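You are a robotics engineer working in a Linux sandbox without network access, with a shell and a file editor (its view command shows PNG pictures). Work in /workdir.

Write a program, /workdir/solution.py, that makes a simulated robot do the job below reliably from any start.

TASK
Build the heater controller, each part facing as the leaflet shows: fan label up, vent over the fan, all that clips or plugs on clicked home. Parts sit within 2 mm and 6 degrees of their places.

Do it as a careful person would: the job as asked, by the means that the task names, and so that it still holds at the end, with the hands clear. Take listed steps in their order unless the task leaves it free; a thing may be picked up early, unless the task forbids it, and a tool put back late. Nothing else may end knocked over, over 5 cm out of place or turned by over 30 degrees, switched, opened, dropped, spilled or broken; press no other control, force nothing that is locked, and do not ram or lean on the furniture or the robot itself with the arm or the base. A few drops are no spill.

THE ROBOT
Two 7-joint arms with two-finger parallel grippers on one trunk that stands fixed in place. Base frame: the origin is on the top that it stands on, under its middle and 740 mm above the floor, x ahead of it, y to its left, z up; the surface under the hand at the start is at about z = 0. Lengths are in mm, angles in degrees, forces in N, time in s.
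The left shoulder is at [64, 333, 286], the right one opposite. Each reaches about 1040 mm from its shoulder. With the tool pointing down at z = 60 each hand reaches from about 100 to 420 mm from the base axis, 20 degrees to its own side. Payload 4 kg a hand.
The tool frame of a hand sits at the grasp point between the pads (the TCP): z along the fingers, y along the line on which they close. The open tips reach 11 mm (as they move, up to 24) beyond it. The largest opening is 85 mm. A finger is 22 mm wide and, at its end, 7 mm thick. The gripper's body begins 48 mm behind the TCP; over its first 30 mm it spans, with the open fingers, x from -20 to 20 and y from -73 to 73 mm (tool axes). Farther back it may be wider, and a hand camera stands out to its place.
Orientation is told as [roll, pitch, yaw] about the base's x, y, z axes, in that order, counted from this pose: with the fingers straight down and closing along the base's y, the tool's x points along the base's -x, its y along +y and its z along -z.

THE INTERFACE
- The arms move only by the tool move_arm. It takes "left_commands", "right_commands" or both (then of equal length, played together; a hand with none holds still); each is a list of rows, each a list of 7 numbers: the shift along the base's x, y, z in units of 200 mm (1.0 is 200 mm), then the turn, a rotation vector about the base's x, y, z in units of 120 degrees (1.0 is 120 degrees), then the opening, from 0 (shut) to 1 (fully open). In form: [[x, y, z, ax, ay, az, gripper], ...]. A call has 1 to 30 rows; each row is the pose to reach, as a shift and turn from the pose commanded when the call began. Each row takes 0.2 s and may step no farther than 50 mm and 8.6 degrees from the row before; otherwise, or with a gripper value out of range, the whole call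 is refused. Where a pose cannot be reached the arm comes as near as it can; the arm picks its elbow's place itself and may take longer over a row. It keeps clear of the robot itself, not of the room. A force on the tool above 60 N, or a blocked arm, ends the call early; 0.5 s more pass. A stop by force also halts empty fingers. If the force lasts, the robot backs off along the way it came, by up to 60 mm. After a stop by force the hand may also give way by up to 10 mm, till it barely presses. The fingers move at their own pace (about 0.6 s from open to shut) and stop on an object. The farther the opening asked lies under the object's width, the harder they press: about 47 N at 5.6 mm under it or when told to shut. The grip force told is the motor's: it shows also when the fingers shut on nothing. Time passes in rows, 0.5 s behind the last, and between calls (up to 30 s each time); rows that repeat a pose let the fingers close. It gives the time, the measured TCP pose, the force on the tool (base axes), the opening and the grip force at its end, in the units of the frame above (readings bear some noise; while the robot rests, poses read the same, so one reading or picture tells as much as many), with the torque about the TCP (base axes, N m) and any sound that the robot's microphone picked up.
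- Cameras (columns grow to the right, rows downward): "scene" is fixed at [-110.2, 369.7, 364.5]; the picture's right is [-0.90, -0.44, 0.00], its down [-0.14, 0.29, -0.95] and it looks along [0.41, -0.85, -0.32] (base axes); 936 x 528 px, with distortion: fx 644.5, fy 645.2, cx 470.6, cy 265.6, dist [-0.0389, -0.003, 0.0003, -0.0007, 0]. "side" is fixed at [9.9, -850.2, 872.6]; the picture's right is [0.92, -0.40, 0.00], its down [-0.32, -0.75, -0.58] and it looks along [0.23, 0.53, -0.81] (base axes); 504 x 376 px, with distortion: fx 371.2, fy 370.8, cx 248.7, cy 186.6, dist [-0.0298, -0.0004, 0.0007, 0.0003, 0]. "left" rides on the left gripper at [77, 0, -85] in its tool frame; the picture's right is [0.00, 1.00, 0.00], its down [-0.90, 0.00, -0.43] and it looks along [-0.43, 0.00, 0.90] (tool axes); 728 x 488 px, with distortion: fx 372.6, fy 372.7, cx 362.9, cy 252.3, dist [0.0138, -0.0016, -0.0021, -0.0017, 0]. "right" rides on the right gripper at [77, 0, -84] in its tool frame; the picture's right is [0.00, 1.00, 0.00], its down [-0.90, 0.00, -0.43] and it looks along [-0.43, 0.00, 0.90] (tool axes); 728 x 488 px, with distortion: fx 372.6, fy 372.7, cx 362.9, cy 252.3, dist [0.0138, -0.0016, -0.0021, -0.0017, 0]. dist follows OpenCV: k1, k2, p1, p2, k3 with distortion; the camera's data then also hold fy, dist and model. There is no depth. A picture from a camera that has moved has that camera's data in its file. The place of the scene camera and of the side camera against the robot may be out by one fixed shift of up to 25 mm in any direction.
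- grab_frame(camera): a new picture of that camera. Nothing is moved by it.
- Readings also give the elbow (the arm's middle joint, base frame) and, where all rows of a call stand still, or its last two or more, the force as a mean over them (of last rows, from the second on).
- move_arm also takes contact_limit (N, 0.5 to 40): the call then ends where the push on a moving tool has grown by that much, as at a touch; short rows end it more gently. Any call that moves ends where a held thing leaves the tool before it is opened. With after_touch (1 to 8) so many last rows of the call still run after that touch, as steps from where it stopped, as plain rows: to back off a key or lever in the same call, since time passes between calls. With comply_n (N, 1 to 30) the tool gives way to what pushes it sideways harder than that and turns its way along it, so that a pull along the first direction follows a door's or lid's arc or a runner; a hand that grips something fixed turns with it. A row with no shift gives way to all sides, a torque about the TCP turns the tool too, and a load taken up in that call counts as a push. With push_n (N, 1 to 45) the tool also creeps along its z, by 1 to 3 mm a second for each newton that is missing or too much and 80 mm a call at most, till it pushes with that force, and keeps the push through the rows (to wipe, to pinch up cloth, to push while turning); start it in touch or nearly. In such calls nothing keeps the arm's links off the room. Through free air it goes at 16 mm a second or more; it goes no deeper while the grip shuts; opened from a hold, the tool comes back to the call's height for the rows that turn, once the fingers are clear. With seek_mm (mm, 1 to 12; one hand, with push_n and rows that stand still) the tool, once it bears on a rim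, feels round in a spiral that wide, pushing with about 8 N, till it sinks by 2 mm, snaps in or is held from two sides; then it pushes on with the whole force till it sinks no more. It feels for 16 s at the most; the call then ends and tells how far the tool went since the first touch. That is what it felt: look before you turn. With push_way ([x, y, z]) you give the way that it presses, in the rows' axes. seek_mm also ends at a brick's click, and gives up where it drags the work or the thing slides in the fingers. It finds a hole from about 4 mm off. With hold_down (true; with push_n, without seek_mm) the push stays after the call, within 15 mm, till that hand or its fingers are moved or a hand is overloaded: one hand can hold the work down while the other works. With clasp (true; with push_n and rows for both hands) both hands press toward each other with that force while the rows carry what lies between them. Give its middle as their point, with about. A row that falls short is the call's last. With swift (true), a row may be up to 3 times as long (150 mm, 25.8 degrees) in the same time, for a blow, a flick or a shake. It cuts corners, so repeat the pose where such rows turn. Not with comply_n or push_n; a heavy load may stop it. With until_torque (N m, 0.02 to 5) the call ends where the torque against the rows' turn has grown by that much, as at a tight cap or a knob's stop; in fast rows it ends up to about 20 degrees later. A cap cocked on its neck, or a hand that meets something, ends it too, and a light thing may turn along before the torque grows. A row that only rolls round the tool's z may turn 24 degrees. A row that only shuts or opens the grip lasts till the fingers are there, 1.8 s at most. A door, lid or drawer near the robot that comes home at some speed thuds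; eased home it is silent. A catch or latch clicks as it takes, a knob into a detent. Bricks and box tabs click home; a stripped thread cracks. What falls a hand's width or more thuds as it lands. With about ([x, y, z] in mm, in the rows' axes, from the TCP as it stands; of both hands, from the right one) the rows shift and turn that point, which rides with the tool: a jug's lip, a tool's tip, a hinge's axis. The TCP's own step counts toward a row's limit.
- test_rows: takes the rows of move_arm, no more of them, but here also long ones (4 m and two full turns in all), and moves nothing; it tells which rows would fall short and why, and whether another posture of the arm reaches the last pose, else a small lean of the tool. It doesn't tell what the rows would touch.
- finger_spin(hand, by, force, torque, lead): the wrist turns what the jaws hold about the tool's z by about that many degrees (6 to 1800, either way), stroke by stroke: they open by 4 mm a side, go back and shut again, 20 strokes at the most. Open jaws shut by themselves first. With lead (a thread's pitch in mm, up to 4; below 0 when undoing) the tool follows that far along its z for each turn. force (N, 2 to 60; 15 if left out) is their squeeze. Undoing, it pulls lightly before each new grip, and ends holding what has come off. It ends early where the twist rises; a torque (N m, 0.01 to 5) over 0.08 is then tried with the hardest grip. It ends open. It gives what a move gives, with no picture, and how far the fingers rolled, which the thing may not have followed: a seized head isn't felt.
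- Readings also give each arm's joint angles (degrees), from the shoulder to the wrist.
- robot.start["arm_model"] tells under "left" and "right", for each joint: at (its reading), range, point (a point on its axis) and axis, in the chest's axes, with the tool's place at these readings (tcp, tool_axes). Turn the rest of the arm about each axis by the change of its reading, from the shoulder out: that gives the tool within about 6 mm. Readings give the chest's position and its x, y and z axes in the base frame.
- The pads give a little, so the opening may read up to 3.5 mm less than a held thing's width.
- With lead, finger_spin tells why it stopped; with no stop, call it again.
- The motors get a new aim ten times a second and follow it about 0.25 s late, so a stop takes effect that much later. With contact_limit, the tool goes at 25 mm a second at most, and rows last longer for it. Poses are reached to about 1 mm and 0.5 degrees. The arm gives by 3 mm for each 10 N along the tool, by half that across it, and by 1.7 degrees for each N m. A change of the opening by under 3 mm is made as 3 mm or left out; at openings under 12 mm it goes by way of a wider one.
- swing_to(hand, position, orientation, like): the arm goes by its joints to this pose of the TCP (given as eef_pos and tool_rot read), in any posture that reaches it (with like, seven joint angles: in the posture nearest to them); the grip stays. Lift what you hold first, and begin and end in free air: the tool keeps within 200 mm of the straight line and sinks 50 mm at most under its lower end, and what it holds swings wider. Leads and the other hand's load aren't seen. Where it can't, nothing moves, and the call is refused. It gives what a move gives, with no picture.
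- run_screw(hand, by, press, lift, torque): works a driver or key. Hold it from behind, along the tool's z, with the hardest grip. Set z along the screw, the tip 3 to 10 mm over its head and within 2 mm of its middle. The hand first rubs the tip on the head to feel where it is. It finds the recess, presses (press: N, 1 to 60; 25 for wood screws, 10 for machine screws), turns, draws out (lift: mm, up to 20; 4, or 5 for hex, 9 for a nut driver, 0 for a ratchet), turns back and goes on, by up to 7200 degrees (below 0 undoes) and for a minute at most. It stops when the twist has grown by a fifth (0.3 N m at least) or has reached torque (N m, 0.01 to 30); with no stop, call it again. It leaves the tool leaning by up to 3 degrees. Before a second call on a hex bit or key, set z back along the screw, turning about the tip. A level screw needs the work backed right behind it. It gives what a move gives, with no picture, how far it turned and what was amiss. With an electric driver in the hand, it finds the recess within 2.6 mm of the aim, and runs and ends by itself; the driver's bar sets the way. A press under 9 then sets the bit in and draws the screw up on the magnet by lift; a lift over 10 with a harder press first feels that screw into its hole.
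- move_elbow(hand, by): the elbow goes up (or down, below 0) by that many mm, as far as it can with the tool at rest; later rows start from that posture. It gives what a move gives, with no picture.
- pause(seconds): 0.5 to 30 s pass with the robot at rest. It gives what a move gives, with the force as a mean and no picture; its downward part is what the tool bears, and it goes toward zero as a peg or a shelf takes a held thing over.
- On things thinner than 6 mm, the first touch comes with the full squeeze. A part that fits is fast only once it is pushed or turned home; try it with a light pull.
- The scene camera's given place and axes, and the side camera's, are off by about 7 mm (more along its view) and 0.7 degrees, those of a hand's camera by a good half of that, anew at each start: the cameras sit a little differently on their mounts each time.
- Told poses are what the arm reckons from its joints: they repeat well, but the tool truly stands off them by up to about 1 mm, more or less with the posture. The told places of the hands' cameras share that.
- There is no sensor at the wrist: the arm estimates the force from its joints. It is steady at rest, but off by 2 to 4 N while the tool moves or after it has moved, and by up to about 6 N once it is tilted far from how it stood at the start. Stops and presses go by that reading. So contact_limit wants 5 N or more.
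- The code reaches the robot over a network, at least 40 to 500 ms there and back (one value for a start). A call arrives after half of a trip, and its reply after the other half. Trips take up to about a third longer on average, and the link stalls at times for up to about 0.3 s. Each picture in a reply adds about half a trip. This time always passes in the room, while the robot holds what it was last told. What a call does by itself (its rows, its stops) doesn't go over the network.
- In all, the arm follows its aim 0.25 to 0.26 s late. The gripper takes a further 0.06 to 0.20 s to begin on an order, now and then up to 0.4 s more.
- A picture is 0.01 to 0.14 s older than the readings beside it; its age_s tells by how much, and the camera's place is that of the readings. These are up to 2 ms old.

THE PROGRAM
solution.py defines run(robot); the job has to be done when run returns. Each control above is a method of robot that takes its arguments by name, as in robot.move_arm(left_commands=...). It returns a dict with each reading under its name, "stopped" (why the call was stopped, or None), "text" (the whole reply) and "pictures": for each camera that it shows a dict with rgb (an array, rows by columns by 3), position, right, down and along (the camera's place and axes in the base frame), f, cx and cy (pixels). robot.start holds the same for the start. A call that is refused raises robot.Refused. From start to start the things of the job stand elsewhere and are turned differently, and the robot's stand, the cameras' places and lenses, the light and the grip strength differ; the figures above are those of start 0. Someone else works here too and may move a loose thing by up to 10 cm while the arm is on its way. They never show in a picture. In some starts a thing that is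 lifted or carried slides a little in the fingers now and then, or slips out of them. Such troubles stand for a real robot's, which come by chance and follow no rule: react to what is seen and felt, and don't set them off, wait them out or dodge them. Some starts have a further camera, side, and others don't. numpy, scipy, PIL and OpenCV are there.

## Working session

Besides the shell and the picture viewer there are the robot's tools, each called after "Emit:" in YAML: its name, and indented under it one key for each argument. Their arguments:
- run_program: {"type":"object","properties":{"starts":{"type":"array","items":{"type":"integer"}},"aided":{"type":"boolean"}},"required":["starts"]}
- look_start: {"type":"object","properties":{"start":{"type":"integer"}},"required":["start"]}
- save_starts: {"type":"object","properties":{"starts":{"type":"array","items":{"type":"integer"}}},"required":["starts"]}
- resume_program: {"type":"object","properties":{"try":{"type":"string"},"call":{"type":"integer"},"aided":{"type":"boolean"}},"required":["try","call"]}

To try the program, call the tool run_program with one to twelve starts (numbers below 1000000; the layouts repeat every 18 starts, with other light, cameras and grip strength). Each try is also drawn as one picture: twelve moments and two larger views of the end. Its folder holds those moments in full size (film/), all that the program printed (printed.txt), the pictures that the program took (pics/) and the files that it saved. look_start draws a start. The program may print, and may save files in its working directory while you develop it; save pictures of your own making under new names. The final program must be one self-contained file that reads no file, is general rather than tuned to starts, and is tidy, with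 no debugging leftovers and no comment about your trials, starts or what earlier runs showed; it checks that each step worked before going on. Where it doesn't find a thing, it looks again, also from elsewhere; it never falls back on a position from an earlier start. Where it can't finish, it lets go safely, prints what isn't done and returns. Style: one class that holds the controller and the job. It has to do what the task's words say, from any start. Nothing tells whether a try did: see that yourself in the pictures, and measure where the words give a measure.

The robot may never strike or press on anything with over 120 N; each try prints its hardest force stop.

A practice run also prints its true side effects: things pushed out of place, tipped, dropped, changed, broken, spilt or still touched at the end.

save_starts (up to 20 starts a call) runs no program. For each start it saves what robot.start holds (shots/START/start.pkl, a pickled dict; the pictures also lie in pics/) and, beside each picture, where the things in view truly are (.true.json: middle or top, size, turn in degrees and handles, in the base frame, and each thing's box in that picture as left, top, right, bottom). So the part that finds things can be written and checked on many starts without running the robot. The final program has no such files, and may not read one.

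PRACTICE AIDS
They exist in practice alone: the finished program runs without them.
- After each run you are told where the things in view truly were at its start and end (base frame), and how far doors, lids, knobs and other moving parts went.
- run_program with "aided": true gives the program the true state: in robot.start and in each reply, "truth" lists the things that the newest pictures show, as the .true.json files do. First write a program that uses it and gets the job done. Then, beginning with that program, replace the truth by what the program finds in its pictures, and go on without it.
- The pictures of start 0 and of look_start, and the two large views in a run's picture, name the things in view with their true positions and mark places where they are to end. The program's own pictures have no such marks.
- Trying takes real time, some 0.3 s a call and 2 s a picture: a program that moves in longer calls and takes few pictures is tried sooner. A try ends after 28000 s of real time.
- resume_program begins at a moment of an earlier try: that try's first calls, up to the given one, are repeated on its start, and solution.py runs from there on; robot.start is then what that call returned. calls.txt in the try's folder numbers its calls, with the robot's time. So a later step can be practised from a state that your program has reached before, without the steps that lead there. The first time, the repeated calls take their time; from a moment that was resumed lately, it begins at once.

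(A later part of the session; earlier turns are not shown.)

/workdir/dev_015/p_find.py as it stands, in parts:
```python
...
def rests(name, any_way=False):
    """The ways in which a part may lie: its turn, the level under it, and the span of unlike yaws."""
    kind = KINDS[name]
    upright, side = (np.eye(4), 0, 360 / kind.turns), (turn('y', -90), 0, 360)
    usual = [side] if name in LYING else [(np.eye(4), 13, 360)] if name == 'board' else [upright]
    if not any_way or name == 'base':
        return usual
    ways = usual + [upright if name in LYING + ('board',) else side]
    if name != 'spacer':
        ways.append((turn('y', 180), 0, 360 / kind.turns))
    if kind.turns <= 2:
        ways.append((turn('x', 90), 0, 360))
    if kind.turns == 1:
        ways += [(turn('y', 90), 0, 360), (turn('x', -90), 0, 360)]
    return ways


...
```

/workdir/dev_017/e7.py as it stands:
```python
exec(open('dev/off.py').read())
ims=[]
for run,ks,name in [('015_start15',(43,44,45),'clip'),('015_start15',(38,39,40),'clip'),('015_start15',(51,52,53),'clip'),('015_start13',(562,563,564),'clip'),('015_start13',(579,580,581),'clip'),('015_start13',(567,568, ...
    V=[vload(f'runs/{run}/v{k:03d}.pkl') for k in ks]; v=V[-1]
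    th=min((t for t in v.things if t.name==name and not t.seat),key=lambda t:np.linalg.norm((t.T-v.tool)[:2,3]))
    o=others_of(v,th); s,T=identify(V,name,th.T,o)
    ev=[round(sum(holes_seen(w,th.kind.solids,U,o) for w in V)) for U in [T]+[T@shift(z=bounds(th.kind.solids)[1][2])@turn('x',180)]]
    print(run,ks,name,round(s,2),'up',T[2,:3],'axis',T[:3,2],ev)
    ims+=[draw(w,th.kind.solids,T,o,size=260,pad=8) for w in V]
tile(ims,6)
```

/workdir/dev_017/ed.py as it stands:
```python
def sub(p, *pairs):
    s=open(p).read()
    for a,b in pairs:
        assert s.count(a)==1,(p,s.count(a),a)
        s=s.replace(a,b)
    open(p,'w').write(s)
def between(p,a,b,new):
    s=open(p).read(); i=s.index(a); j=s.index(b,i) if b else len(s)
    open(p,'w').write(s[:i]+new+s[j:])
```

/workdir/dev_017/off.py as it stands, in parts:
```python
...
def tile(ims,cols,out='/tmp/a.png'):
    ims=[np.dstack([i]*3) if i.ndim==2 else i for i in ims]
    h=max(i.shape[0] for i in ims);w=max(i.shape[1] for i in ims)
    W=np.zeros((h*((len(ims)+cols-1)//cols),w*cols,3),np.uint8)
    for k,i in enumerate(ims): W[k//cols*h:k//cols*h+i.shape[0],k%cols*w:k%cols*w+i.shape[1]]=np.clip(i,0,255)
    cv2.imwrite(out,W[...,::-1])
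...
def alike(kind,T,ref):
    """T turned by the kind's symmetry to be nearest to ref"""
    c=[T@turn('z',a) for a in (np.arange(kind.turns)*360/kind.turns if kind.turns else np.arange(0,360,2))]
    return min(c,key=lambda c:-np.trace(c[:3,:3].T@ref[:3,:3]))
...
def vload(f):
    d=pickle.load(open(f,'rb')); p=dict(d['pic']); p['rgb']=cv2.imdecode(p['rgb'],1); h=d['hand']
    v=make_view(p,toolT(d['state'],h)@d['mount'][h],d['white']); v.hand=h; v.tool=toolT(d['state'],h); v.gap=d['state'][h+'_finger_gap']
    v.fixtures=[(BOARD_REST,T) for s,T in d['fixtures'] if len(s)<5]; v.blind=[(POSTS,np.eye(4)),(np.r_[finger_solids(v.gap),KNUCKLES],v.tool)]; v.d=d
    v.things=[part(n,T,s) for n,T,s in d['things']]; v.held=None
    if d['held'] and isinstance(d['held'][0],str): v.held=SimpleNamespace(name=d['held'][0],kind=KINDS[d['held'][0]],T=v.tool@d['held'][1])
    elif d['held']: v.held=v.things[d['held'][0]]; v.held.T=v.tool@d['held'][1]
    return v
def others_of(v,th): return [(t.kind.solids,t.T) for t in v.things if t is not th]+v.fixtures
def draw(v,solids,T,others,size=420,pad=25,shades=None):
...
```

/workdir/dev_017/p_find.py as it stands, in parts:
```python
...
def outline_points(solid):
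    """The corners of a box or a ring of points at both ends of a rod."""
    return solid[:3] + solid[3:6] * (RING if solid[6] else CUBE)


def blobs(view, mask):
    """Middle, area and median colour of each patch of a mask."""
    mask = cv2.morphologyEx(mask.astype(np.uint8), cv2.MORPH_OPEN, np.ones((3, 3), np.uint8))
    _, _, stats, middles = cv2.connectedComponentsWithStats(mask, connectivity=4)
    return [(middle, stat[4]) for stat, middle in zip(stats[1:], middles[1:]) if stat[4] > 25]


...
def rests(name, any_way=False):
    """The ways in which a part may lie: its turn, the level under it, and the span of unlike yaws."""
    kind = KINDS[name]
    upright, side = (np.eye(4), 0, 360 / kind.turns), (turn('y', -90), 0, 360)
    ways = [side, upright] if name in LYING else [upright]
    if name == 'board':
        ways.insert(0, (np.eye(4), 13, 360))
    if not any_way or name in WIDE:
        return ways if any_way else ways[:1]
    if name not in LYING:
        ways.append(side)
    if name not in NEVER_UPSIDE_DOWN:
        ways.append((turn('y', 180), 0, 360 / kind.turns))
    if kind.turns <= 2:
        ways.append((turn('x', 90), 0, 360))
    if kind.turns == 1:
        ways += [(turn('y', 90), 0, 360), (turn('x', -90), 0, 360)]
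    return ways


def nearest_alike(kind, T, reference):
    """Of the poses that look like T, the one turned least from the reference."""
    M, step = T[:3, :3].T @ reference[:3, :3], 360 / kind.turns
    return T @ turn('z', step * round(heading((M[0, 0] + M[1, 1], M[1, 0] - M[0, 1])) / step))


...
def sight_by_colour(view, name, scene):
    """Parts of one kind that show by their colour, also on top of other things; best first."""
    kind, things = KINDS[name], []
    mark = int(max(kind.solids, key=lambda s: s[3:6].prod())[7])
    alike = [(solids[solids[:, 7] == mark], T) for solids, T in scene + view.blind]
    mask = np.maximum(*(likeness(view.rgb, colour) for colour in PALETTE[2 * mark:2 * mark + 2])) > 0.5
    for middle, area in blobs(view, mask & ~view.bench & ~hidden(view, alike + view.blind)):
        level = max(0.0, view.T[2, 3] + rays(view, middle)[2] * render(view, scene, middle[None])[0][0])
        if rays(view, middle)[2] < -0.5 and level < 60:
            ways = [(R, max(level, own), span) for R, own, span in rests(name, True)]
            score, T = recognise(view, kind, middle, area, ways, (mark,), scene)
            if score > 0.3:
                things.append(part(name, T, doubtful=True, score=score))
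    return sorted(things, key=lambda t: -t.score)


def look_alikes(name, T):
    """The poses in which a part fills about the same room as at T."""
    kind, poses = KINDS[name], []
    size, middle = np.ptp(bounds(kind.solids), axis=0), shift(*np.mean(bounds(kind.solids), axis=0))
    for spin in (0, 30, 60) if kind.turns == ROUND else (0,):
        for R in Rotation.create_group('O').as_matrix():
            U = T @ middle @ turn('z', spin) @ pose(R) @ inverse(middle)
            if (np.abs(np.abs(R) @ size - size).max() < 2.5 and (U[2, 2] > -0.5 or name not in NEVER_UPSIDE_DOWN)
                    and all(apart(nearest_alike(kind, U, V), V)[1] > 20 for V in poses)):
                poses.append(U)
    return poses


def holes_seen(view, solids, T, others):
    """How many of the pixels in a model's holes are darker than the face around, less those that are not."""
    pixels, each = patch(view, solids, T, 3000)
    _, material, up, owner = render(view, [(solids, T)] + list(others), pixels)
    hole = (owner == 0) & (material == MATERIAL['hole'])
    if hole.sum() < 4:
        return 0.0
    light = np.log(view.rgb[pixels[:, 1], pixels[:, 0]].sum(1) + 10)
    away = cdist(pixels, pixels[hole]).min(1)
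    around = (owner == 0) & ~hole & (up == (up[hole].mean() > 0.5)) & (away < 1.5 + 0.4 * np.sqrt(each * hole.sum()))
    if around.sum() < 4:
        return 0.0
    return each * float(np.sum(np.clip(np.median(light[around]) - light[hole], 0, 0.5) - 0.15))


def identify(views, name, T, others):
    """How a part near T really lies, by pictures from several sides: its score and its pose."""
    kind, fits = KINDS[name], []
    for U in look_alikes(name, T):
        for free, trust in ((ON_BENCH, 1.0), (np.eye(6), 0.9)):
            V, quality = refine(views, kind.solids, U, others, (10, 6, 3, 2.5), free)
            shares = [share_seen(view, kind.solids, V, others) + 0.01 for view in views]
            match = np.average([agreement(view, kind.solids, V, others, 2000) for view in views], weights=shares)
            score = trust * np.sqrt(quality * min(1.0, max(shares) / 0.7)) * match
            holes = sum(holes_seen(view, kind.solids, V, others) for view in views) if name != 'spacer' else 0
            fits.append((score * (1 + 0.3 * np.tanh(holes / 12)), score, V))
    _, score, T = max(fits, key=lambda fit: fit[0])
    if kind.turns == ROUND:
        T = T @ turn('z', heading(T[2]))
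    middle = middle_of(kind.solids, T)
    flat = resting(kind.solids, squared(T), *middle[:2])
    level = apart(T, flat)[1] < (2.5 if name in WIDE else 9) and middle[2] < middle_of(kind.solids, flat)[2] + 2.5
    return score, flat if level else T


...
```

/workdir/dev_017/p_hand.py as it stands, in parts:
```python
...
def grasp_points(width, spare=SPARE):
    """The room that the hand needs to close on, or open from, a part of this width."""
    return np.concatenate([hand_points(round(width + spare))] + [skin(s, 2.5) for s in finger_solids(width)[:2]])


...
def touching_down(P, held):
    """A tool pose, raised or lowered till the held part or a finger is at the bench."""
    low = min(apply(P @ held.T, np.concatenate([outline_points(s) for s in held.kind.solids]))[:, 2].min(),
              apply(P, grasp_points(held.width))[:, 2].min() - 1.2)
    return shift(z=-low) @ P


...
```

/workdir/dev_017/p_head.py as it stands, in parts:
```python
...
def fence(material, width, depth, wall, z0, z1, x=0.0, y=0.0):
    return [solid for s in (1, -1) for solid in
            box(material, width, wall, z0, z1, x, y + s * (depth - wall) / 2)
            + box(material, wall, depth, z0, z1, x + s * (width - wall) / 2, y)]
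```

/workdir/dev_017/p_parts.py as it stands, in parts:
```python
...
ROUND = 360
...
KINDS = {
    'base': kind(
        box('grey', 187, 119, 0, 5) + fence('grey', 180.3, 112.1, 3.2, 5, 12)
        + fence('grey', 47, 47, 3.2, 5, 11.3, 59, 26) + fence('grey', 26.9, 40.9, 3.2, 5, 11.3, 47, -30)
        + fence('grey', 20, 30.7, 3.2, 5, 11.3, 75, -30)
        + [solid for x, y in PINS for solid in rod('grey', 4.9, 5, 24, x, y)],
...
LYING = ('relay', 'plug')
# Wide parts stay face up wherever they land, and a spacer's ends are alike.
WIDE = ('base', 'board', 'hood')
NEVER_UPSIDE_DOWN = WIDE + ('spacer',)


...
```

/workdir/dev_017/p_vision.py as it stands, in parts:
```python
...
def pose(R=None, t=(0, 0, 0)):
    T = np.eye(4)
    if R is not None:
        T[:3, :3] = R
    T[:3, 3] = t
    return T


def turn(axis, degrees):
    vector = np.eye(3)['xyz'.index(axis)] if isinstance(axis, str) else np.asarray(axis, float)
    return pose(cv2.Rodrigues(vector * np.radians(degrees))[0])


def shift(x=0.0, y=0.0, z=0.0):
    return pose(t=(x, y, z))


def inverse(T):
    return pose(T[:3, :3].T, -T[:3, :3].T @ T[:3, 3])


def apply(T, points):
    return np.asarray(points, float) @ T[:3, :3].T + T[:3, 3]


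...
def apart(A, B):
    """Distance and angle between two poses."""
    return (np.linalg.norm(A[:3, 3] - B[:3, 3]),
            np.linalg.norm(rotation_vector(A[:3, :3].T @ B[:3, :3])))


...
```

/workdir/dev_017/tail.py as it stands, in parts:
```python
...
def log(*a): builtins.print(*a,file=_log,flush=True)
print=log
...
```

```bash
cd /workdir && python3 - <<'E'
exec(open('dev/ed.py').read())
between('dev/p_find.py','def look_alikes(name, T):','def holes_seen(','''def ways_to_lie(name, T):
    """The unlike poses of a part, turned over any way, in which its biggest solid stays over its place at T."""
    kind, poses = KINDS[name], []
    middle, level = shift(*biggest(kind.solids)[:3]), max(0.0, lowest(kind.solids, T))
    least = 0.5 if name in WIDE else -0.5 if name == 'spacer' else -np.inf
    for spin, R in product((0, 30, 60) if kind.turns == ROUND else (0,), Rotation.create_group('O').as_matrix()):
        U = T @ middle @ turn('z', spin) @ pose(R) @ inverse(middle)
        if U[2, 2] > least and all(apart(nearest_alike(kind, U, V), V)[1] > 20 for V in poses):
            poses.append(shift(z=level - lowest(kind.solids, U)) @ U)
    return poses


''')
sub('dev/p_find.py',
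("    for U in look_alikes(name, T):","    for U in ways_to_lie(name, T):"),
("            score = trust * np.sqrt(quality * min(1.0, max(shares) / 0.7)) * match\n",
 "            sunk = max(0.0, -2 - lowest(kind.solids, V))\n            score = trust * np.sqrt(quality * min(1.0, max(shares) / 0.7)) * match / (1 + sunk / 6)\n"),
("    mark = int(max(kind.solids, key=lambda s: s[3:6].prod())[7])","    mark = int(biggest(kind.solids)[7])"),
('''def blobs(view, mask):
    """Middle, area and median colour of each patch of a mask."""''','''def lowest(solids, T):
    return apply(T, np.concatenate([outline_points(solid) for solid in solids]))[:, 2].min()


def biggest(solids):
    return max(solids, key=lambda solid: solid[3:6].prod())


def blobs(view, mask):
    """Middle and area of each patch of a mask."""'''))
sub('dev/p_hand.py',('''    low = min(apply(P @ held.T, np.concatenate([outline_points(s) for s in held.kind.solids]))[:, 2].min(),
              apply(P, grasp_points(held.width))[:, 2].min() - 1.2)
''','''    low = min(lowest(held.kind.solids, P @ held.T), apply(P, grasp_points(held.width))[:, 2].min() - 1.2)
'''))
sub('dev/p_parts.py',('''# Wide parts stay face up wherever they land, and a spacer's ends are alike.
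WIDE = ('base', 'board', 'hood')
NEVER_UPSIDE_DOWN = WIDE + ('spacer',)
''','''# Wide parts stay face up wherever they land.
WIDE = ('base', 'board', 'hood')
'''),("wall, depth, z0, z1, x + s * (width - wall) / 2, y)]\n\n\n\n","wall, depth, z0, z1, x + s * (width - wall) / 2, y)]\n\n\n"))
sub('dev/p_find.py',("    if name not in NEVER_UPSIDE_DOWN:\n","    if name != 'spacer':\n"))
E
grep -n NEVER dev/p_*.py
cat > dev/e11.py <<'E'
exec(open('dev/off.py').read()); import re
part_=int(sys.argv[1]); ims=[]; n=0; seen=set()
for f in sorted(glob.glob('runs/01[5-7]*/log.txt')):
    run=f.split('/')[1]
    for l in open(f):
        m=re.match(r'  v(\d+) INSPECT (\w+) ([\d.]+) views (\d) \[(.*?)\] up \[(.*?)\]',l)
        if not m: continue
        k,name,s0,c=int(m[1]),m[2],float(m[3]),int(m[4]); p=np.array(m[5].split(),float); up=np.array(m[6].split(),float)
        key=(run,name,tuple((p/12).round()),tuple(up.round()))
        if key in seen: continue
        seen.add(key); n+=1
        if n%2!=part_: continue
        V=[vload(f'runs/{run}/v{j:03d}.pkl') for j in range(k-c+1,k+1)]; v=V[-1]
        th=min((t for t in v.things if t.name==name and not t.seat),key=lambda t:np.linalg.norm(t.T[:3,3]-p))
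        o=others_of(v,th); t=time.time(); s,T=identify(V,name,th.T,o)
        diff=abs(abs(T[2,:3])-abs(up)).max()>.3 or T[2,2]*up[2]<-.3
        print(run,k,name,'old',s0,up,'new',round(s,2),T[2,:3],'z',T[2,3].round(1),'t',round(time.time()-t),'DIFF'*bool(diff),flush=True)
        if diff and s>.35: ims+=[draw(w,th.kind.solids,T,o,size=200,pad=8) for w in (V*3)[:3]]
tile(ims,9,f'/tmp/d{part_}.png')
E
(OMP_NUM_THREADS=1 timeout 560 python3 dev/e11.py 0 > /tmp/e0.txt 2>&1 & OMP_NUM_THREADS=1 timeout 560 python3 dev/e11.py 1 > /tmp/e1.txt 2>&1; wait); cat /tmp/e0.txt /tmp/e1.txt | sed 's/ \+/ /g' | cut -c1-130
```

```text
dev/p_find.py:207:    if name not in NEVER_UPSIDE_DOWN:
dev/p_parts.py:84:NEVER_UPSIDE_DOWN = WIDE + ('spacer',)
015_start11 38 board old 0.55 [ 0.15 -0.3 0.94] new 0.55 [ 0.15 -0.3 0.94] z 16.1 t 2 
015_start11 100 clip old 0.71 [0. 0. 1.] new 0.71 [0. 0. 1.] z 0.0 t 2 
015_start11 106 clip old 0.71 [0. 0. 1.] new 0.71 [ 0. -0. 1.] z 0.0 t 2 
015_start11 325 clip old 0.66 [-1. 0. 0.] new 0.66 [1. 0. 0.] z 6.5 t 2 
015_start13 32 spacer old 0.58 [-1. 0. 0.] new 0.58 [1. 0. 0.] z 6.0 t 2 
015_start13 38 spacer old 0.57 [ 1. 0. -0.] new 0.57 [ 1. 0. -0.] z 6.0 t 2 
015_start13 287 board old 0.04 [ 0.25 -0.96 -0.09] new 0.01 [-0. 0. 1.] z 0.1 t 2 DIFF
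015_start13 569 clip old 0.67 [ 0. -0. 1.] new 0.67 [ 0. -0. 1.] z 0.0 t 2 
015_start13 581 clip old 0.63 [ 0. 0. -1.] new 0.51 [ 0. 0. -1.] z 11.5 t 2 
015_start15 33 board old 0.48 [ 0.15 -0.01 0.99] new 0.48 [ 0.15 -0.01 0.99] z 7.8 t 2 
015_start15 45 clip old 0.59 [-1. 0. 0.] new 0.57 [ 1. 0. -0.] z 6.5 t 2 
015_start15 223 relay old 0.6 [0. 0. 1.] new 0.6 [0. 0. 1.] z 0.0 t 3 
015_start15 246 plug old 0.61 [-1. 0. 0.] new 0.61 [-1. 0. 0.] z 6.0 t 2 
015_start15 264 sensor old 0.59 [0. 0. 1.] new 0.59 [0. 0. 1.] z 0.0 t 4 
015_start15 274 sensor old 0.2 [-0.21 -0.98 0.04] new 0.14 [ 0.21 0.04 -0.98] z 21.0 t 4 DIFF
015_start15 282 sensor old 0.14 [-0. -1. 0.] new 0.14 [-0. -1. 0.] z 12.0 t 3 
015_start15 307 sensor old 0.14 [ 0.23 -0.21 -0.95] new 0.12 [ 0. 0. -1.] z 24.0 t 4 
015_start15 339 sensor old 0.13 [ 0.2 -0.14 0.97] new 0.12 [ 0. 0. -1.] z 24.0 t 4 DIFF
015_start15 368 sensor old 0.16 [ 0.2 -0.98 0.01] new 0.15 [-0. 1. 0.] z 12.0 t 5 
015_start15 387 sensor old 0.08 [-0.06 -0.95 0.31] new 0.08 [-0. 0. 1.] z 0.0 t 4 DIFF
015_start15 440 sensor old 0.08 [ 0.02 -1. 0.05] new 0.06 [ 1. 0. -0.] z 6.6 t 3 DIFF
015_start15 480 sensor old 0.18 [0. 1. 0.] new 0.18 [0. 1. 0.] z 12.0 t 4 
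015_start15 493 sensor old 0.11 [ 0.19 -0.25 -0.95] new 0.14 [-0.05 -0.03 1. ] z 8.2 t 3 DIFF
015_start15 510 sensor old 0.19 [-0.06 -0.97 -0.23] new 0.19 [-0.06 -0.97 -0.23] z 20.1 t 4 
015_start15 522 sensor old 0.15 [-0. 1. 0.] new 0.19 [ 0. 0. -1.] z 24.0 t 3 DIFF
015_start15 575 sensor old 0.18 [0. 1. 0.] new 0.17 [ 0. 0. -1.] z 24.0 t 5 DIFF
015_start2 13 spacer old 0.72 [ 0. 0. -1.] new 0.72 [0. 0. 1.] z 0.1 t 2 DIFF
015_start2 43 board old 0.31 [-0. -0. -1.] new 0.19 [-0.12 0.01 0.99] z 4.1 t 2 DIFF
016_start17 16 spacer old 0.7 [0. 0. 1.] new 0.7 [0. 0. 1.] z 0.1 t 2 
016_start20 15 spacer old 0.59 [0. 0. 1.] new 0.59 [0. 0. 1.] z 0.1 t 1 
016_start20 77 plug old 0.56 [-0. 0. 1.] new 0.56 [-0. 0. 1.] z 0.0 t 2 
016_start25 75 hood old 0.75 [-0. -0. 1.] new 0.75 [-0. -0. 1.] z 0.0 t 1 
016_start26 61 plug old 0.64 [0. 0. 1.] new 0.64 [0. 0. 1.] z 0.0 t 2 
016_start33 18 spacer old 0.71 [0. 0. 1.] new 0.71 [0. 0. 1.] z 0.1 t 2 
017_start18 56 relay old 0.57 [0. 0. 1.] new 0.71 [1. 0. 0.] z 8.0 t 2 DIFF
017_start18 73 relay old 0.58 [ 0. -0. 1.] new 0.73 [-1. 0. 0.] z 8.0 t 2 DIFF
017_start18 95 relay old 0.7 [-1. 0. 0.] new 0.7 [-1. 0. 0.] z 8.0 t 2 
017_start19 13 spacer old 0.73 [0. 0. 1.] new 0.73 [0. 0. 1.] z 0.1 t 2 
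017_start22 65 fan old 0.64 [0. 0. 1.] new 0.64 [0. 0. 1.] z 0.0 t 1 
017_start34 76 hood old 0.73 [-0. 0. 1.] new 0.73 [-0. 0. 1.] z 0.0 t 1 
017_start34 88 hood old 0.71 [0. 0. 1.] new 0.71 [0. 0. 1.] z 0.0 t 1 
017_start38 29 spacer old 0.65 [ 0. -0. 1.] new 0.65 [ 0. -0. 1.] z 0.1 t 2 
017_start38 82 sensor old 0.62 [-1. 0. 0.] new 0.62 [-1. 0. 0.] z 6.6 t 4 
017_start41 19 spacer old 0.65 [0. 0. 1.] new 0.65 [0. 0. 1.] z 0.1 t 2 
015_start11 13 spacer old 0.61 [ 0.45 -0.3 -0.84] new 0.66 [ 0.5 -0. 0.87] z 8.0 t 2 DIFF
015_start11 97 clip old 0.69 [0. 0. 1.] new 0.69 [0. 0. 1.] z 0.0 t 1 
015_start11 103 clip old 0.71 [0. 0. 1.] new 0.71 [0. 0. 1.] z 0.0 t 2 
015_start11 320 clip old 0.71 [0. 0. 1.] new 0.71 [0. 0. 1.] z 0.0 t 2 
015_start13 13 spacer old 0.62 [ 0. -0. -1.] new 0.68 [0. 0. 1.] z 0.1 t 1 DIFF
015_start13 35 spacer old 0.59 [1. 0. 0.] new 0.59 [1. 0. 0.] z 6.0 t 2 
015_start13 128 board old 0.04 [-0.99 0.08 0.14] new 0.02 [-0. 0. 1.] z 0.1 t 2 DIFF
015_start13 564 clip old 0.67 [0. 0. 1.] new 0.49 [ 0. 0. -1.] z 11.5 t 2 DIFF
015_start13 578 hood old 0.01 [ 0. -1. 0.] new 0.0 [ 0. -0. 1.] z 0.0 t 1 DIFF
015_start15 13 spacer old 0.64 [-1. 0. 0.] new 0.64 [1. 0. 0.] z 6.0 t 2 
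015_start15 40 clip old 0.67 [0. 0. 1.] new 0.67 [0. 0. 1.] z 0.0 t 2 
015_start15 53 clip old 0.65 [0. 0. 1.] new 0.65 [0. 0. 1.] z 0.0 t 2 
015_start15 238 radio old 0.55 [0. 0. 1.] new 0.55 [0. 0. 1.] z 0.0 t 5 
015_start15 258 fan old 0.59 [0. 0. 1.] new 0.59 [0. 0. 1.] z 0.0 t 1 
015_start15 270 sensor old 0.18 [ 0. -1. -0.] new 0.16 [ 0. 0. -1.] z 24.0 t 4 DIFF
015_start15 278 sensor old 0.21 [-0. -0.99 -0.16] new 0.18 [-0. -0. -1.] z 24.0 t 3 DIFF
015_start15 296 sensor old 0.1 [-0.1 -0.49 0.87] new 0.08 [0. 1. 0.] z 12.0 t 4 DIFF
015_start15 320 sensor old 0.15 [ 0. -1. -0.] new 0.21 [ 0.1 -0.19 -0.98] z 32.8 t 4 DIFF
015_start15 364 sensor old 0.15 [-0.21 -0.98 -0.03] new 0.15 [ 0. 0. -1.] z 24.0 t 4 DIFF
015_start15 374 sensor old 0.14 [ 0.08 -0.06 0.99] new 0.18 [ 0. 0. -1.] z 24.0 t 5 DIFF
015_start15 431 sensor old 0.17 [-0. -1. 0.] new 0.17 [-0. -1. 0.] z 12.0 t 4 
015_start15 459 sensor old 0.18 [-0.21 -0.98 0.05] new 0.15 [-0. -1. 0.] z 12.0 t 4 
015_start15 487 sensor old 0.07 [ 0. -0. 1.] new 0.07 [ 0. -0. 1.] z 0.0 t 4 
015_start15 504 sensor old 0.18 [ 0.81 -0.3 -0.5 ] new 0.18 [ 0.81 -0.3 -0.5 ] z 22.5 t 3 
015_start15 514 sensor old 0.2 [0. 1. 0.] new 0.14 [ 0.26 0.02 -0.96] z 21.3 t 4 DIFF
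015_start15 570 sensor old 0.14 [ 0.11 0.92 -0.37] new 0.13 [ 0. 0. -1.] z 24.0 t 4 DIFF
015_start15 637 sensor old 0.06 [-0.21 -0. -0.98] new 0.06 [-0.21 -0. -0.98] z 33.0 t 5 
015_start2 33 spacer old 0.6 [0. 0. 1.] new 0.65 [0. 0. 1.] z 0.1 t 1 
016_start16 59 plug old 0.6 [0. 0. 1.] new 0.6 [0. 0. 1.] z 0.0 t 2 
016_start20 10 spacer old 0.55 [0. 0. 1.] new 0.55 [0. 0. 1.] z 0.1 t 1 
016_start20 71 plug old 0.53 [ 0. -0. 1.] new 0.53 [ 0. -0. 1.] z 0.0 t 2 
016_start23 34 clip old 0.67 [ 0.1 -0. 1. ] new 0.67 [ 0.1 -0. 1. ] z 16.7 t 3 
016_start26 22 spacer old 0.7 [0. 0. 1.] new 0.7 [0. 0. 1.] z 5.4 t 2 
016_start27 60 plug old 0.65 [0. 0. 1.] new 0.65 [0. 0. 1.] z 0.0 t 2 
017_start18 28 clip old 0.74 [0. 0. 1.] new 0.74 [0. 0. 1.] z 0.0 t 3 
017_start18 62 relay old 0.56 [-0. -0. 1.] new 0.72 [-1. 0. 0.] z 8.0 t 2 DIFF
017_start18 78 relay old 0.55 [ 0. -0. 1.] new 0.71 [-1. 0. 0.] z 8.0 t 2 DIFF
017_start18 123 hood old 0.78 [0. 0. 1.] new 0.78 [0. 0. 1.] z 0.0 t 1 
017_start21 61 fan old 0.6 [0. 0. 1.] new 0.6 [0. 0. 1.] z 0.0 t 1 
017_start34 42 relay old 0.61 [0. 0. 1.] new 0.61 [0. 0. 1.] z 0.0 t 3 
017_start34 82 hood old 0.74 [0. 0. 1.] new 0.74 [0. 0. 1.] z 0.0 t 1 
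017_start38 10 spacer old 0.5 [0. 0. 1.] new 0.5 [-0. 0. 1.] z 0.1 t 1 
017_start38 62 radio old 0.6 [0. 0. 1.] new 0.6 [0. 0. 1.] z 0.0 t 5 
017_start38 89 sensor old 0.62 [-0. 0. 1.] new 0.62 [-0. 0. 1.] z 0.0 t 3 
017_start41 69 sensor old 0.66 [ 0. -0. 1.] new 0.66 [ 0. -0. 1.] z 0.0 t 3 Traceback (most recent call last):
  File "<stdin>", line 35, in <module>
  File "<string>", line 4, in sub
AssertionError: ('dev/p_parts.py', 0, 'wall, depth, z0, z1, x + s * (width - wall) / 2, y)]\n\n\n\n')
```

```bash
cd /workdir && python3 - <<'E'
exec(open('dev/ed.py').read())
sub('dev/p_parts.py',('''# Wide parts stay face up wherever they land, and a spacer's ends are alike.
WIDE = ('base', 'board', 'hood')
NEVER_UPSIDE_DOWN = WIDE + ('spacer',)
''','''# Wide parts stay face up wherever they land.
WIDE = ('base', 'board', 'hood')
'''))
sub('dev/p_find.py',("    if name not in NEVER_UPSIDE_DOWN:\n","    if name != 'spacer':\n"))
E
head -c 100 dev/p_parts.py | od -c | head -3; tail -c 30 dev/p_head.py | od -c; python3 dev/e7.py
```

```text
0000000  \n  \n   d   e   f       k   i   n   d   (   s   o   l   i   d
0000020   s   ,       h   o   s   t   ,       s   e   a   t   s   ,    
0000040   t   u   r   n   s   ,       g   r   i   p   s   ,       t   i
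0000000       s       *       (   w   i   d   t   h       -       w   a
0000020   l   l   )       /       2   ,       y   )   ]  \n  \n
0000036
015_start15 (43, 44, 45) clip 0.57 up [ 1.  0. -0.] axis [-0.43 -0.9  -0.  ] [7, -2]
015_start15 (38, 39, 40) clip 0.67 up [0. 0. 1.] axis [-0. -0.  1.] [0, -28]
015_start15 (51, 52, 53) clip 0.65 up [0. 0. 1.] axis [0. 0. 1.] [0, -15]
015_start13 (562, 563, 564) clip 0.49 up [ 0.  0. -1.] axis [ 0.  0. -1.] [61, 0]
015_start13 (579, 580, 581) clip 0.51 up [ 0.  0. -1.] axis [ 0.  0. -1.] [66, 0]
015_start13 (567, 568, 569) clip 0.67 up [ 0. -0.  1.] axis [ 0. -0.  1.] [0, -26]
015_start15 (262, 263, 264) sensor 0.59 up [0. 0. 1.] axis [0. 0. 1.] [38, -24]
015_start13 (30, 31, 32) spacer 0.58 up [1. 0. 0.] axis [-0.91  0.42  0.  ] [14, 14]
```

View /tmp/a.png

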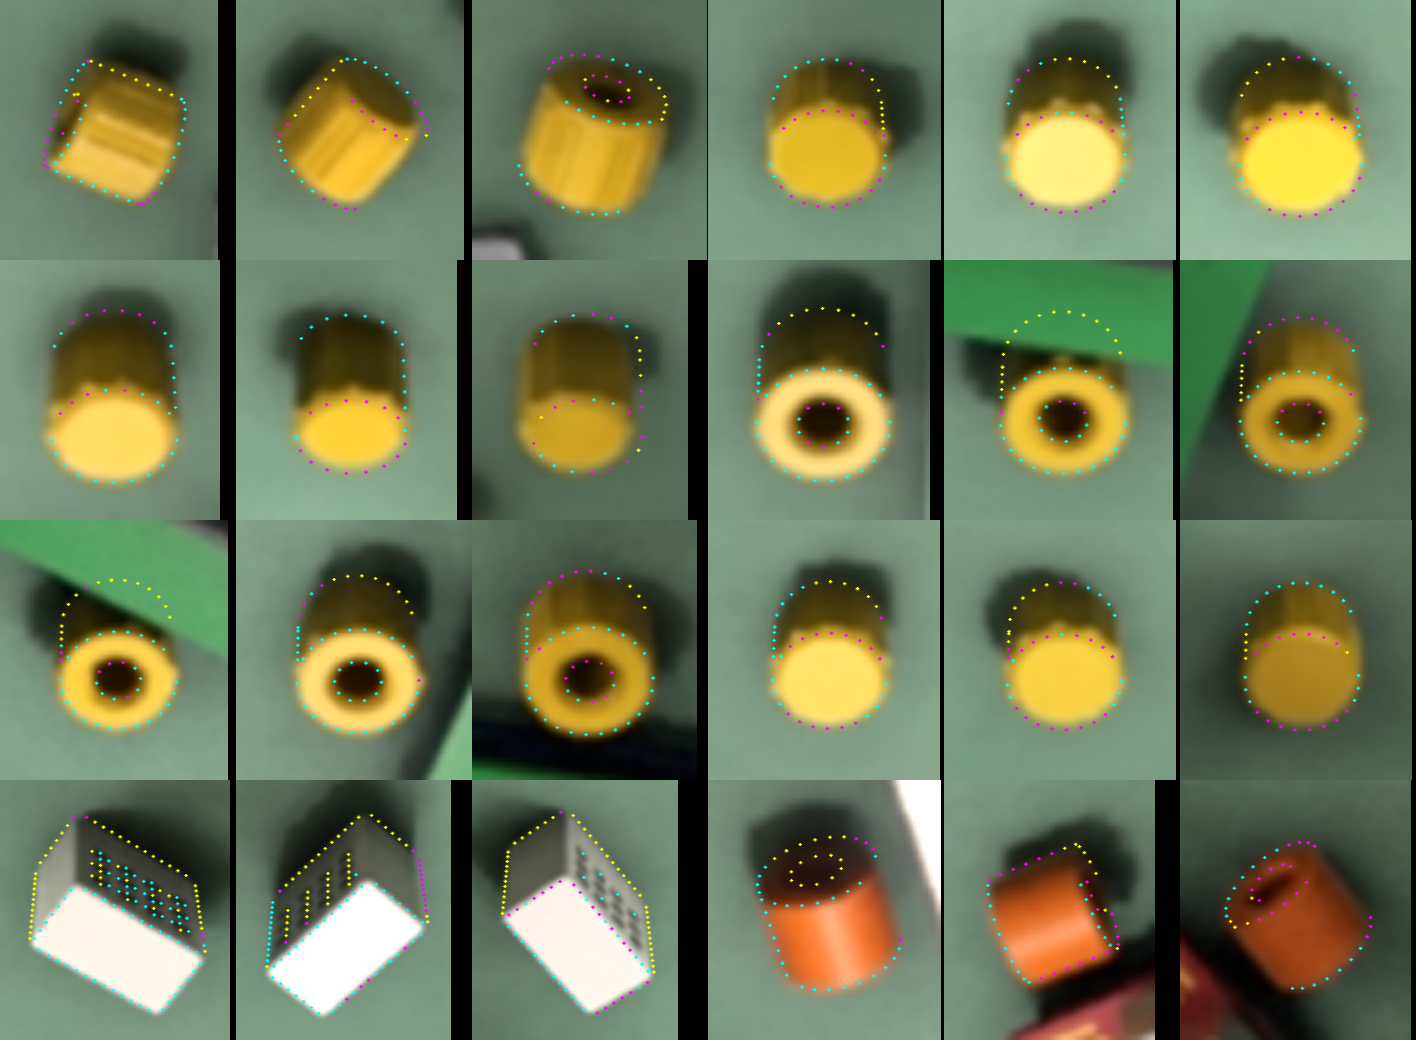

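```bash
cd /workdir && for r in 017_start34 017_start18 016_start25; do echo $r; sed -n '/== hood/,/== display/p' runs/$r/log.txt | grep -v 'STOP: None  $' | cut -c1-200; done; grep -h 'PLAN.* hood' runs/01[2-7]*/log.txt | awk '{print $5,$6}' | sort | uniq -c; for f in runs/01[2467]*/log.txt; do awk '/PLAN/{p=$3} /STOP.*left the tool/{print p}' $f; done | sort | uniq -c
```

```text
017_start34
== hood #714 t=883.5 real=1061
 PLAN #715 hood right dir=180 tilt=0 cost=0.5 direct spin 0 [ 410. -243.   63.] -> [330.  37.  69.]
   elbow right t=889.0 [39.3, 35.8, -21.4, 100.3, 17.0, 47.3, 110.4]
  v70 refit assembly s=0.70 d [ 0.21 -0.29 -0.22] 0.02 z 0.01
  v70 seated board q=0.67 a=0.78 [-0.19  0.49  0.  ] -0.0
  v70 seated fan q=0.43 a=0.69 [ 0.11 -0.57  0.  ] -0.3
  v70 seated sensor q=0.77 a=0.89 [0.06 0.06 0.  ] -0.4
  v70 seated power q=0.85 a=0.93 [-0.27 -0.1   0.  ] 0.3
  v71 refit hood s=0.70 d [-0.01 -0.16  0.  ] -0.11 z 0.0
  v72 held hood slide=0.9 q=0.15 gap 56.8
  TROUBLE it has slid in the fingers
   elbow left t=917.4 [-72.4, 25.1, 25.9, 90.9, -11.4, 66.4, 44.4]
  v73 staged hood slide=0.9 q=0.16 gap 56.8
  push 4.6:1 4.5:7 | left [ 0.21 -0.13  4.8 ] [ 0. -1. -1.]
   elbow right t=941.6 [9.0, 10.4, 26.0, 119.0, -6.0, 52.1, -99.8]
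  v76 INSPECT hood 0.73 views 3 [ 387. -376.    0.] up [-0.  0.  1.] was [-0.  0.  1.]
 PLAN #762 hood right dir=90 tilt=0 cost=0.1 direct spin 0 [ 387. -376.   67.] -> [331.  37.  72.]
   elbow right t=952.4 [49.5, 33.4, -5.9, 100.7, 4.7, 46.2, 31.2]
  v77 refit assembly s=0.67 d [0.09 0.2  0.05] -0.01 z 0.05
  v78 refit hood s=0.66 d [-0.13 -0.1   0.  ] 0.03 z 0.0
   #781 t=969.7 {} [363.0, -266.7, 122.7] F [0.0, 3.0, 0.5] gap 0.0 STOP: stopped in row 6 (right hand): the held thing left the tool; the commanded pose is now the measured one  
  TROUBLE the right arm was stopped: stopped in row 6 (right hand): the held thing left the tool; the commanded pose is now the measured one
  v79 NOTICED hood 0.73 [ 381. -325.    0.] up [0. 0. 1.]
  v82 INSPECT hood 0.74 views 3 [ 381. -325.    0.] up [0. 0. 1.] was [0. 0. 1.]
 PLAN #800 hood right dir=90 tilt=0 cost=0.1 direct spin 0 [ 381. -325.   67.] -> [331.  37.  72.]
  v83 refit assembly s=0.68 d [-0.03  0.27 -0.1 ] -0.07 z -0.05
  v84 refit hood s=0.71 d [0.09 0.17 0.  ] -0.07 z 0.0
   #817 t=1009.9 {} [406.4, -210.9, 123.7] F [0.2, 0.5, 0.5] gap 0.0 STOP: stopped in row 6 (right hand): the held thing left the tool; the commanded pose is now the measured one  
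  TROUBLE the right arm was stopped: stopped in row 6 (right hand): the held thing left the tool; the commanded pose is now the measured one
  v85 NOTICED hood 0.70 [ 398. -269.   -0.] up [0. 0. 1.]
  v88 INSPECT hood 0.71 views 3 [ 398. -269.    0.] up [0. 0. 1.] was [0. 0. 1.]
 PLAN #835 hood right dir=90 tilt=0 cost=0.1 direct spin 0 [ 398. -269.   67.] -> [331.  37.  72.]
  v89 refit assembly s=0.68 d [ 0.31 -0.42 -0.05] 0.02 z -0.1
  v90 refit hood s=0.70 d [0.16 0.24 0.  ] -0.11 z 0.0
  v91 held hood slide=-0.5 q=0.23 gap 34.9
  push [ 0.54 -0.44] 7.7:0 5.0:-0 3.8:2 3.7:11 3.7:15 3.6:19(-3,-3) 3.8:23(-3,-4) 3.6:29(-5,-5) | left [0.14 0.56 3.9 ] [-1. -1.  2.]
  v92 refit assembly s=0.58 d [0.33 0.47 1.37] 0.1 z 1.27
  v92 seated hood q=0.55 a=0.96 [ 0. -0.  0.] 0.0
  push 3.3:0 -0.4:1 -0.6:5 -0.7:9 -0.8:13(-2,-4) -0.9:19(-3,-5) -1.3:22(-2,-4) -1.3:26(-3,-5) -2.0:28(-4,-6)<snap> | left [-0.09  0.17 -1.71] [-0. -0.  2.]
== display #889 t=1084.4 real=1288
017_start18
== hood #1100 t=1731.4 real=1857
 PLAN #1101 hood right dir=0 tilt=0 cost=0.2 direct spin 0 [ 426. -709.   63.] -> [ 327. -391.   69.]
  v118 refit assembly s=0.54 d [ 0.27 -0.03  0.07] 0.07 z 0.62
  v118 seated fan q=0.61 a=0.86 [ 0.23 -0.25  0.  ] 0.1
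  v118 seated sensor q=0.81 a=0.95 [-0.54 -0.1   0.  ] 0.1
  v118 seated power q=0.88 a=0.97 [ 0.11 -0.03  0.  ] 0.5
  v119 refit hood s=0.70 d [-0.31  0.57  0.  ] 0.18 z 0.0
   #1116 t=1758.6 {} [424.9, -708.4, 83.1] F [0.2, 2.8, -2.3] gap 43.9 STOP: stopped in row 1 (right hand): the held thing left the tool; the commanded pose is now the measured one  
  TROUBLE the right arm was stopped: stopped in row 1 (right hand): the held thing left the tool; the commanded pose is now the measured one
  v120 NOTICED hood 0.80 [ 425. -707.    0.] up [0. 0. 1.]
  v123 INSPECT hood 0.78 views 3 [ 425. -707.    0.] up [0. 0. 1.] was [0. 0. 1.]
 PLAN #1135 hood right dir=90 tilt=0 cost=0.3 direct spin 0 [ 425. -707.   67.] -> [ 327. -391.   72.]
  v124 refit assembly s=0.72 d [-0.41  0.28 -0.07] -0.16 z 0.55
  v125 refit hood s=0.75 d [-0.04 -0.31  0.  ] -0.16 z 0.0
  v126 held hood slide=-0.3 q=0.38 gap 34.9
  push [-0.44 -0.12] 7.3:1 4.7:1 2.7:-0 0.5:3 0.4:10 0.3:15 -0.8:20<snap> | left [ 0.16 -0.22 -0.75] [2. 0. 2.]
  v127 refit assembly s=0.76 d [0.14 0.08 0.17] 0.29 z 0.73
  v127 seated hood q=0.62 a=0.95 [-0.  0.  0.] 0.0
== display #1169 t=1835.1 real=1933
016_start25
== hood #773 t=1033.7 real=1140
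 PLAN #774 hood left dir=270 tilt=0 cost=0.1 direct spin 0 [ 314. -246.   67.] -> [276.  59.  72.]
  v69 refit assembly s=0.64 d [-0.02 -0.38 -0.18] 0.02 z 0.07
  v69 seated fan q=0.52 a=0.58 [-0.06  0.12  0.  ] 0.8
  v69 seated sensor q=0.73 a=0.96 [-0.29 -0.11  0.  ] 0.5
  v69 seated power q=0.80 a=0.93 [0.21 0.33 0.  ] 0.0
  v70 refit hood s=0.68 d [0.61 1.39 0.  ] 0.02 z 0.0
  v71 held hood slide=1.3 q=0.42 gap 34.7
  TROUBLE it has slid in the fingers
  v72 staged hood slide=1.1 q=0.18 gap 34.7
  push 5.4:2 5.3:5 5.3:9 | left [ 0.09 -0.2   5.3 ] [-0.  1.  3.]
   elbow left t=1083.6 [69.0, 44.4, 16.1, 61.7, -11.6, 75.5, -114.3]
  v75 INSPECT hood 0.75 views 3 [ 326. -222.    0.] up [-0. -0.  1.] was [-0. -0.  1.]
 PLAN #818 hood left dir=270 tilt=0 cost=0.1 direct spin 0 [ 326. -222.   67.] -> [276.  59.  72.]
  v76 refit assembly s=0.65 d [-0.06  0.34  0.23] -0.1 z 0.3
  v77 refit hood s=0.71 d [0.47 0.51 0.  ] 0.1 z 0.0
  v78 held hood slide=0.1 q=0.60 gap 34.7
  push [ 0.08 -0.07] 6.9:-2 4.7:-2 2.4:-1 0.9:5 0.9:8 0.8:13(-4,2) 0.8:18(-3,3) -0.4:26(-5,4)<snap> | left [ 0.08  0.23 -0.3 ] [-2.  0.  1.]
  v79 refit assembly s=0.76 d [0.04 0.01 0.01] 0.06 z 0.31
  v79 seated hood q=0.68 a=0.92 [0. 0. 0.] -0.0
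== display #853 t=1128.1 real=1241
      2 dir=0 tilt=-6
      8 dir=0 tilt=0
      1 dir=180 tilt=-32
      1 dir=180 tilt=0
      3 dir=270 tilt=0
      1 dir=270 tilt=32
     10 dir=90 tilt=0
      2 clip
      3 hood
      1 power
      1 radio
      3 relay
      3 sensor
      4 spacer
```

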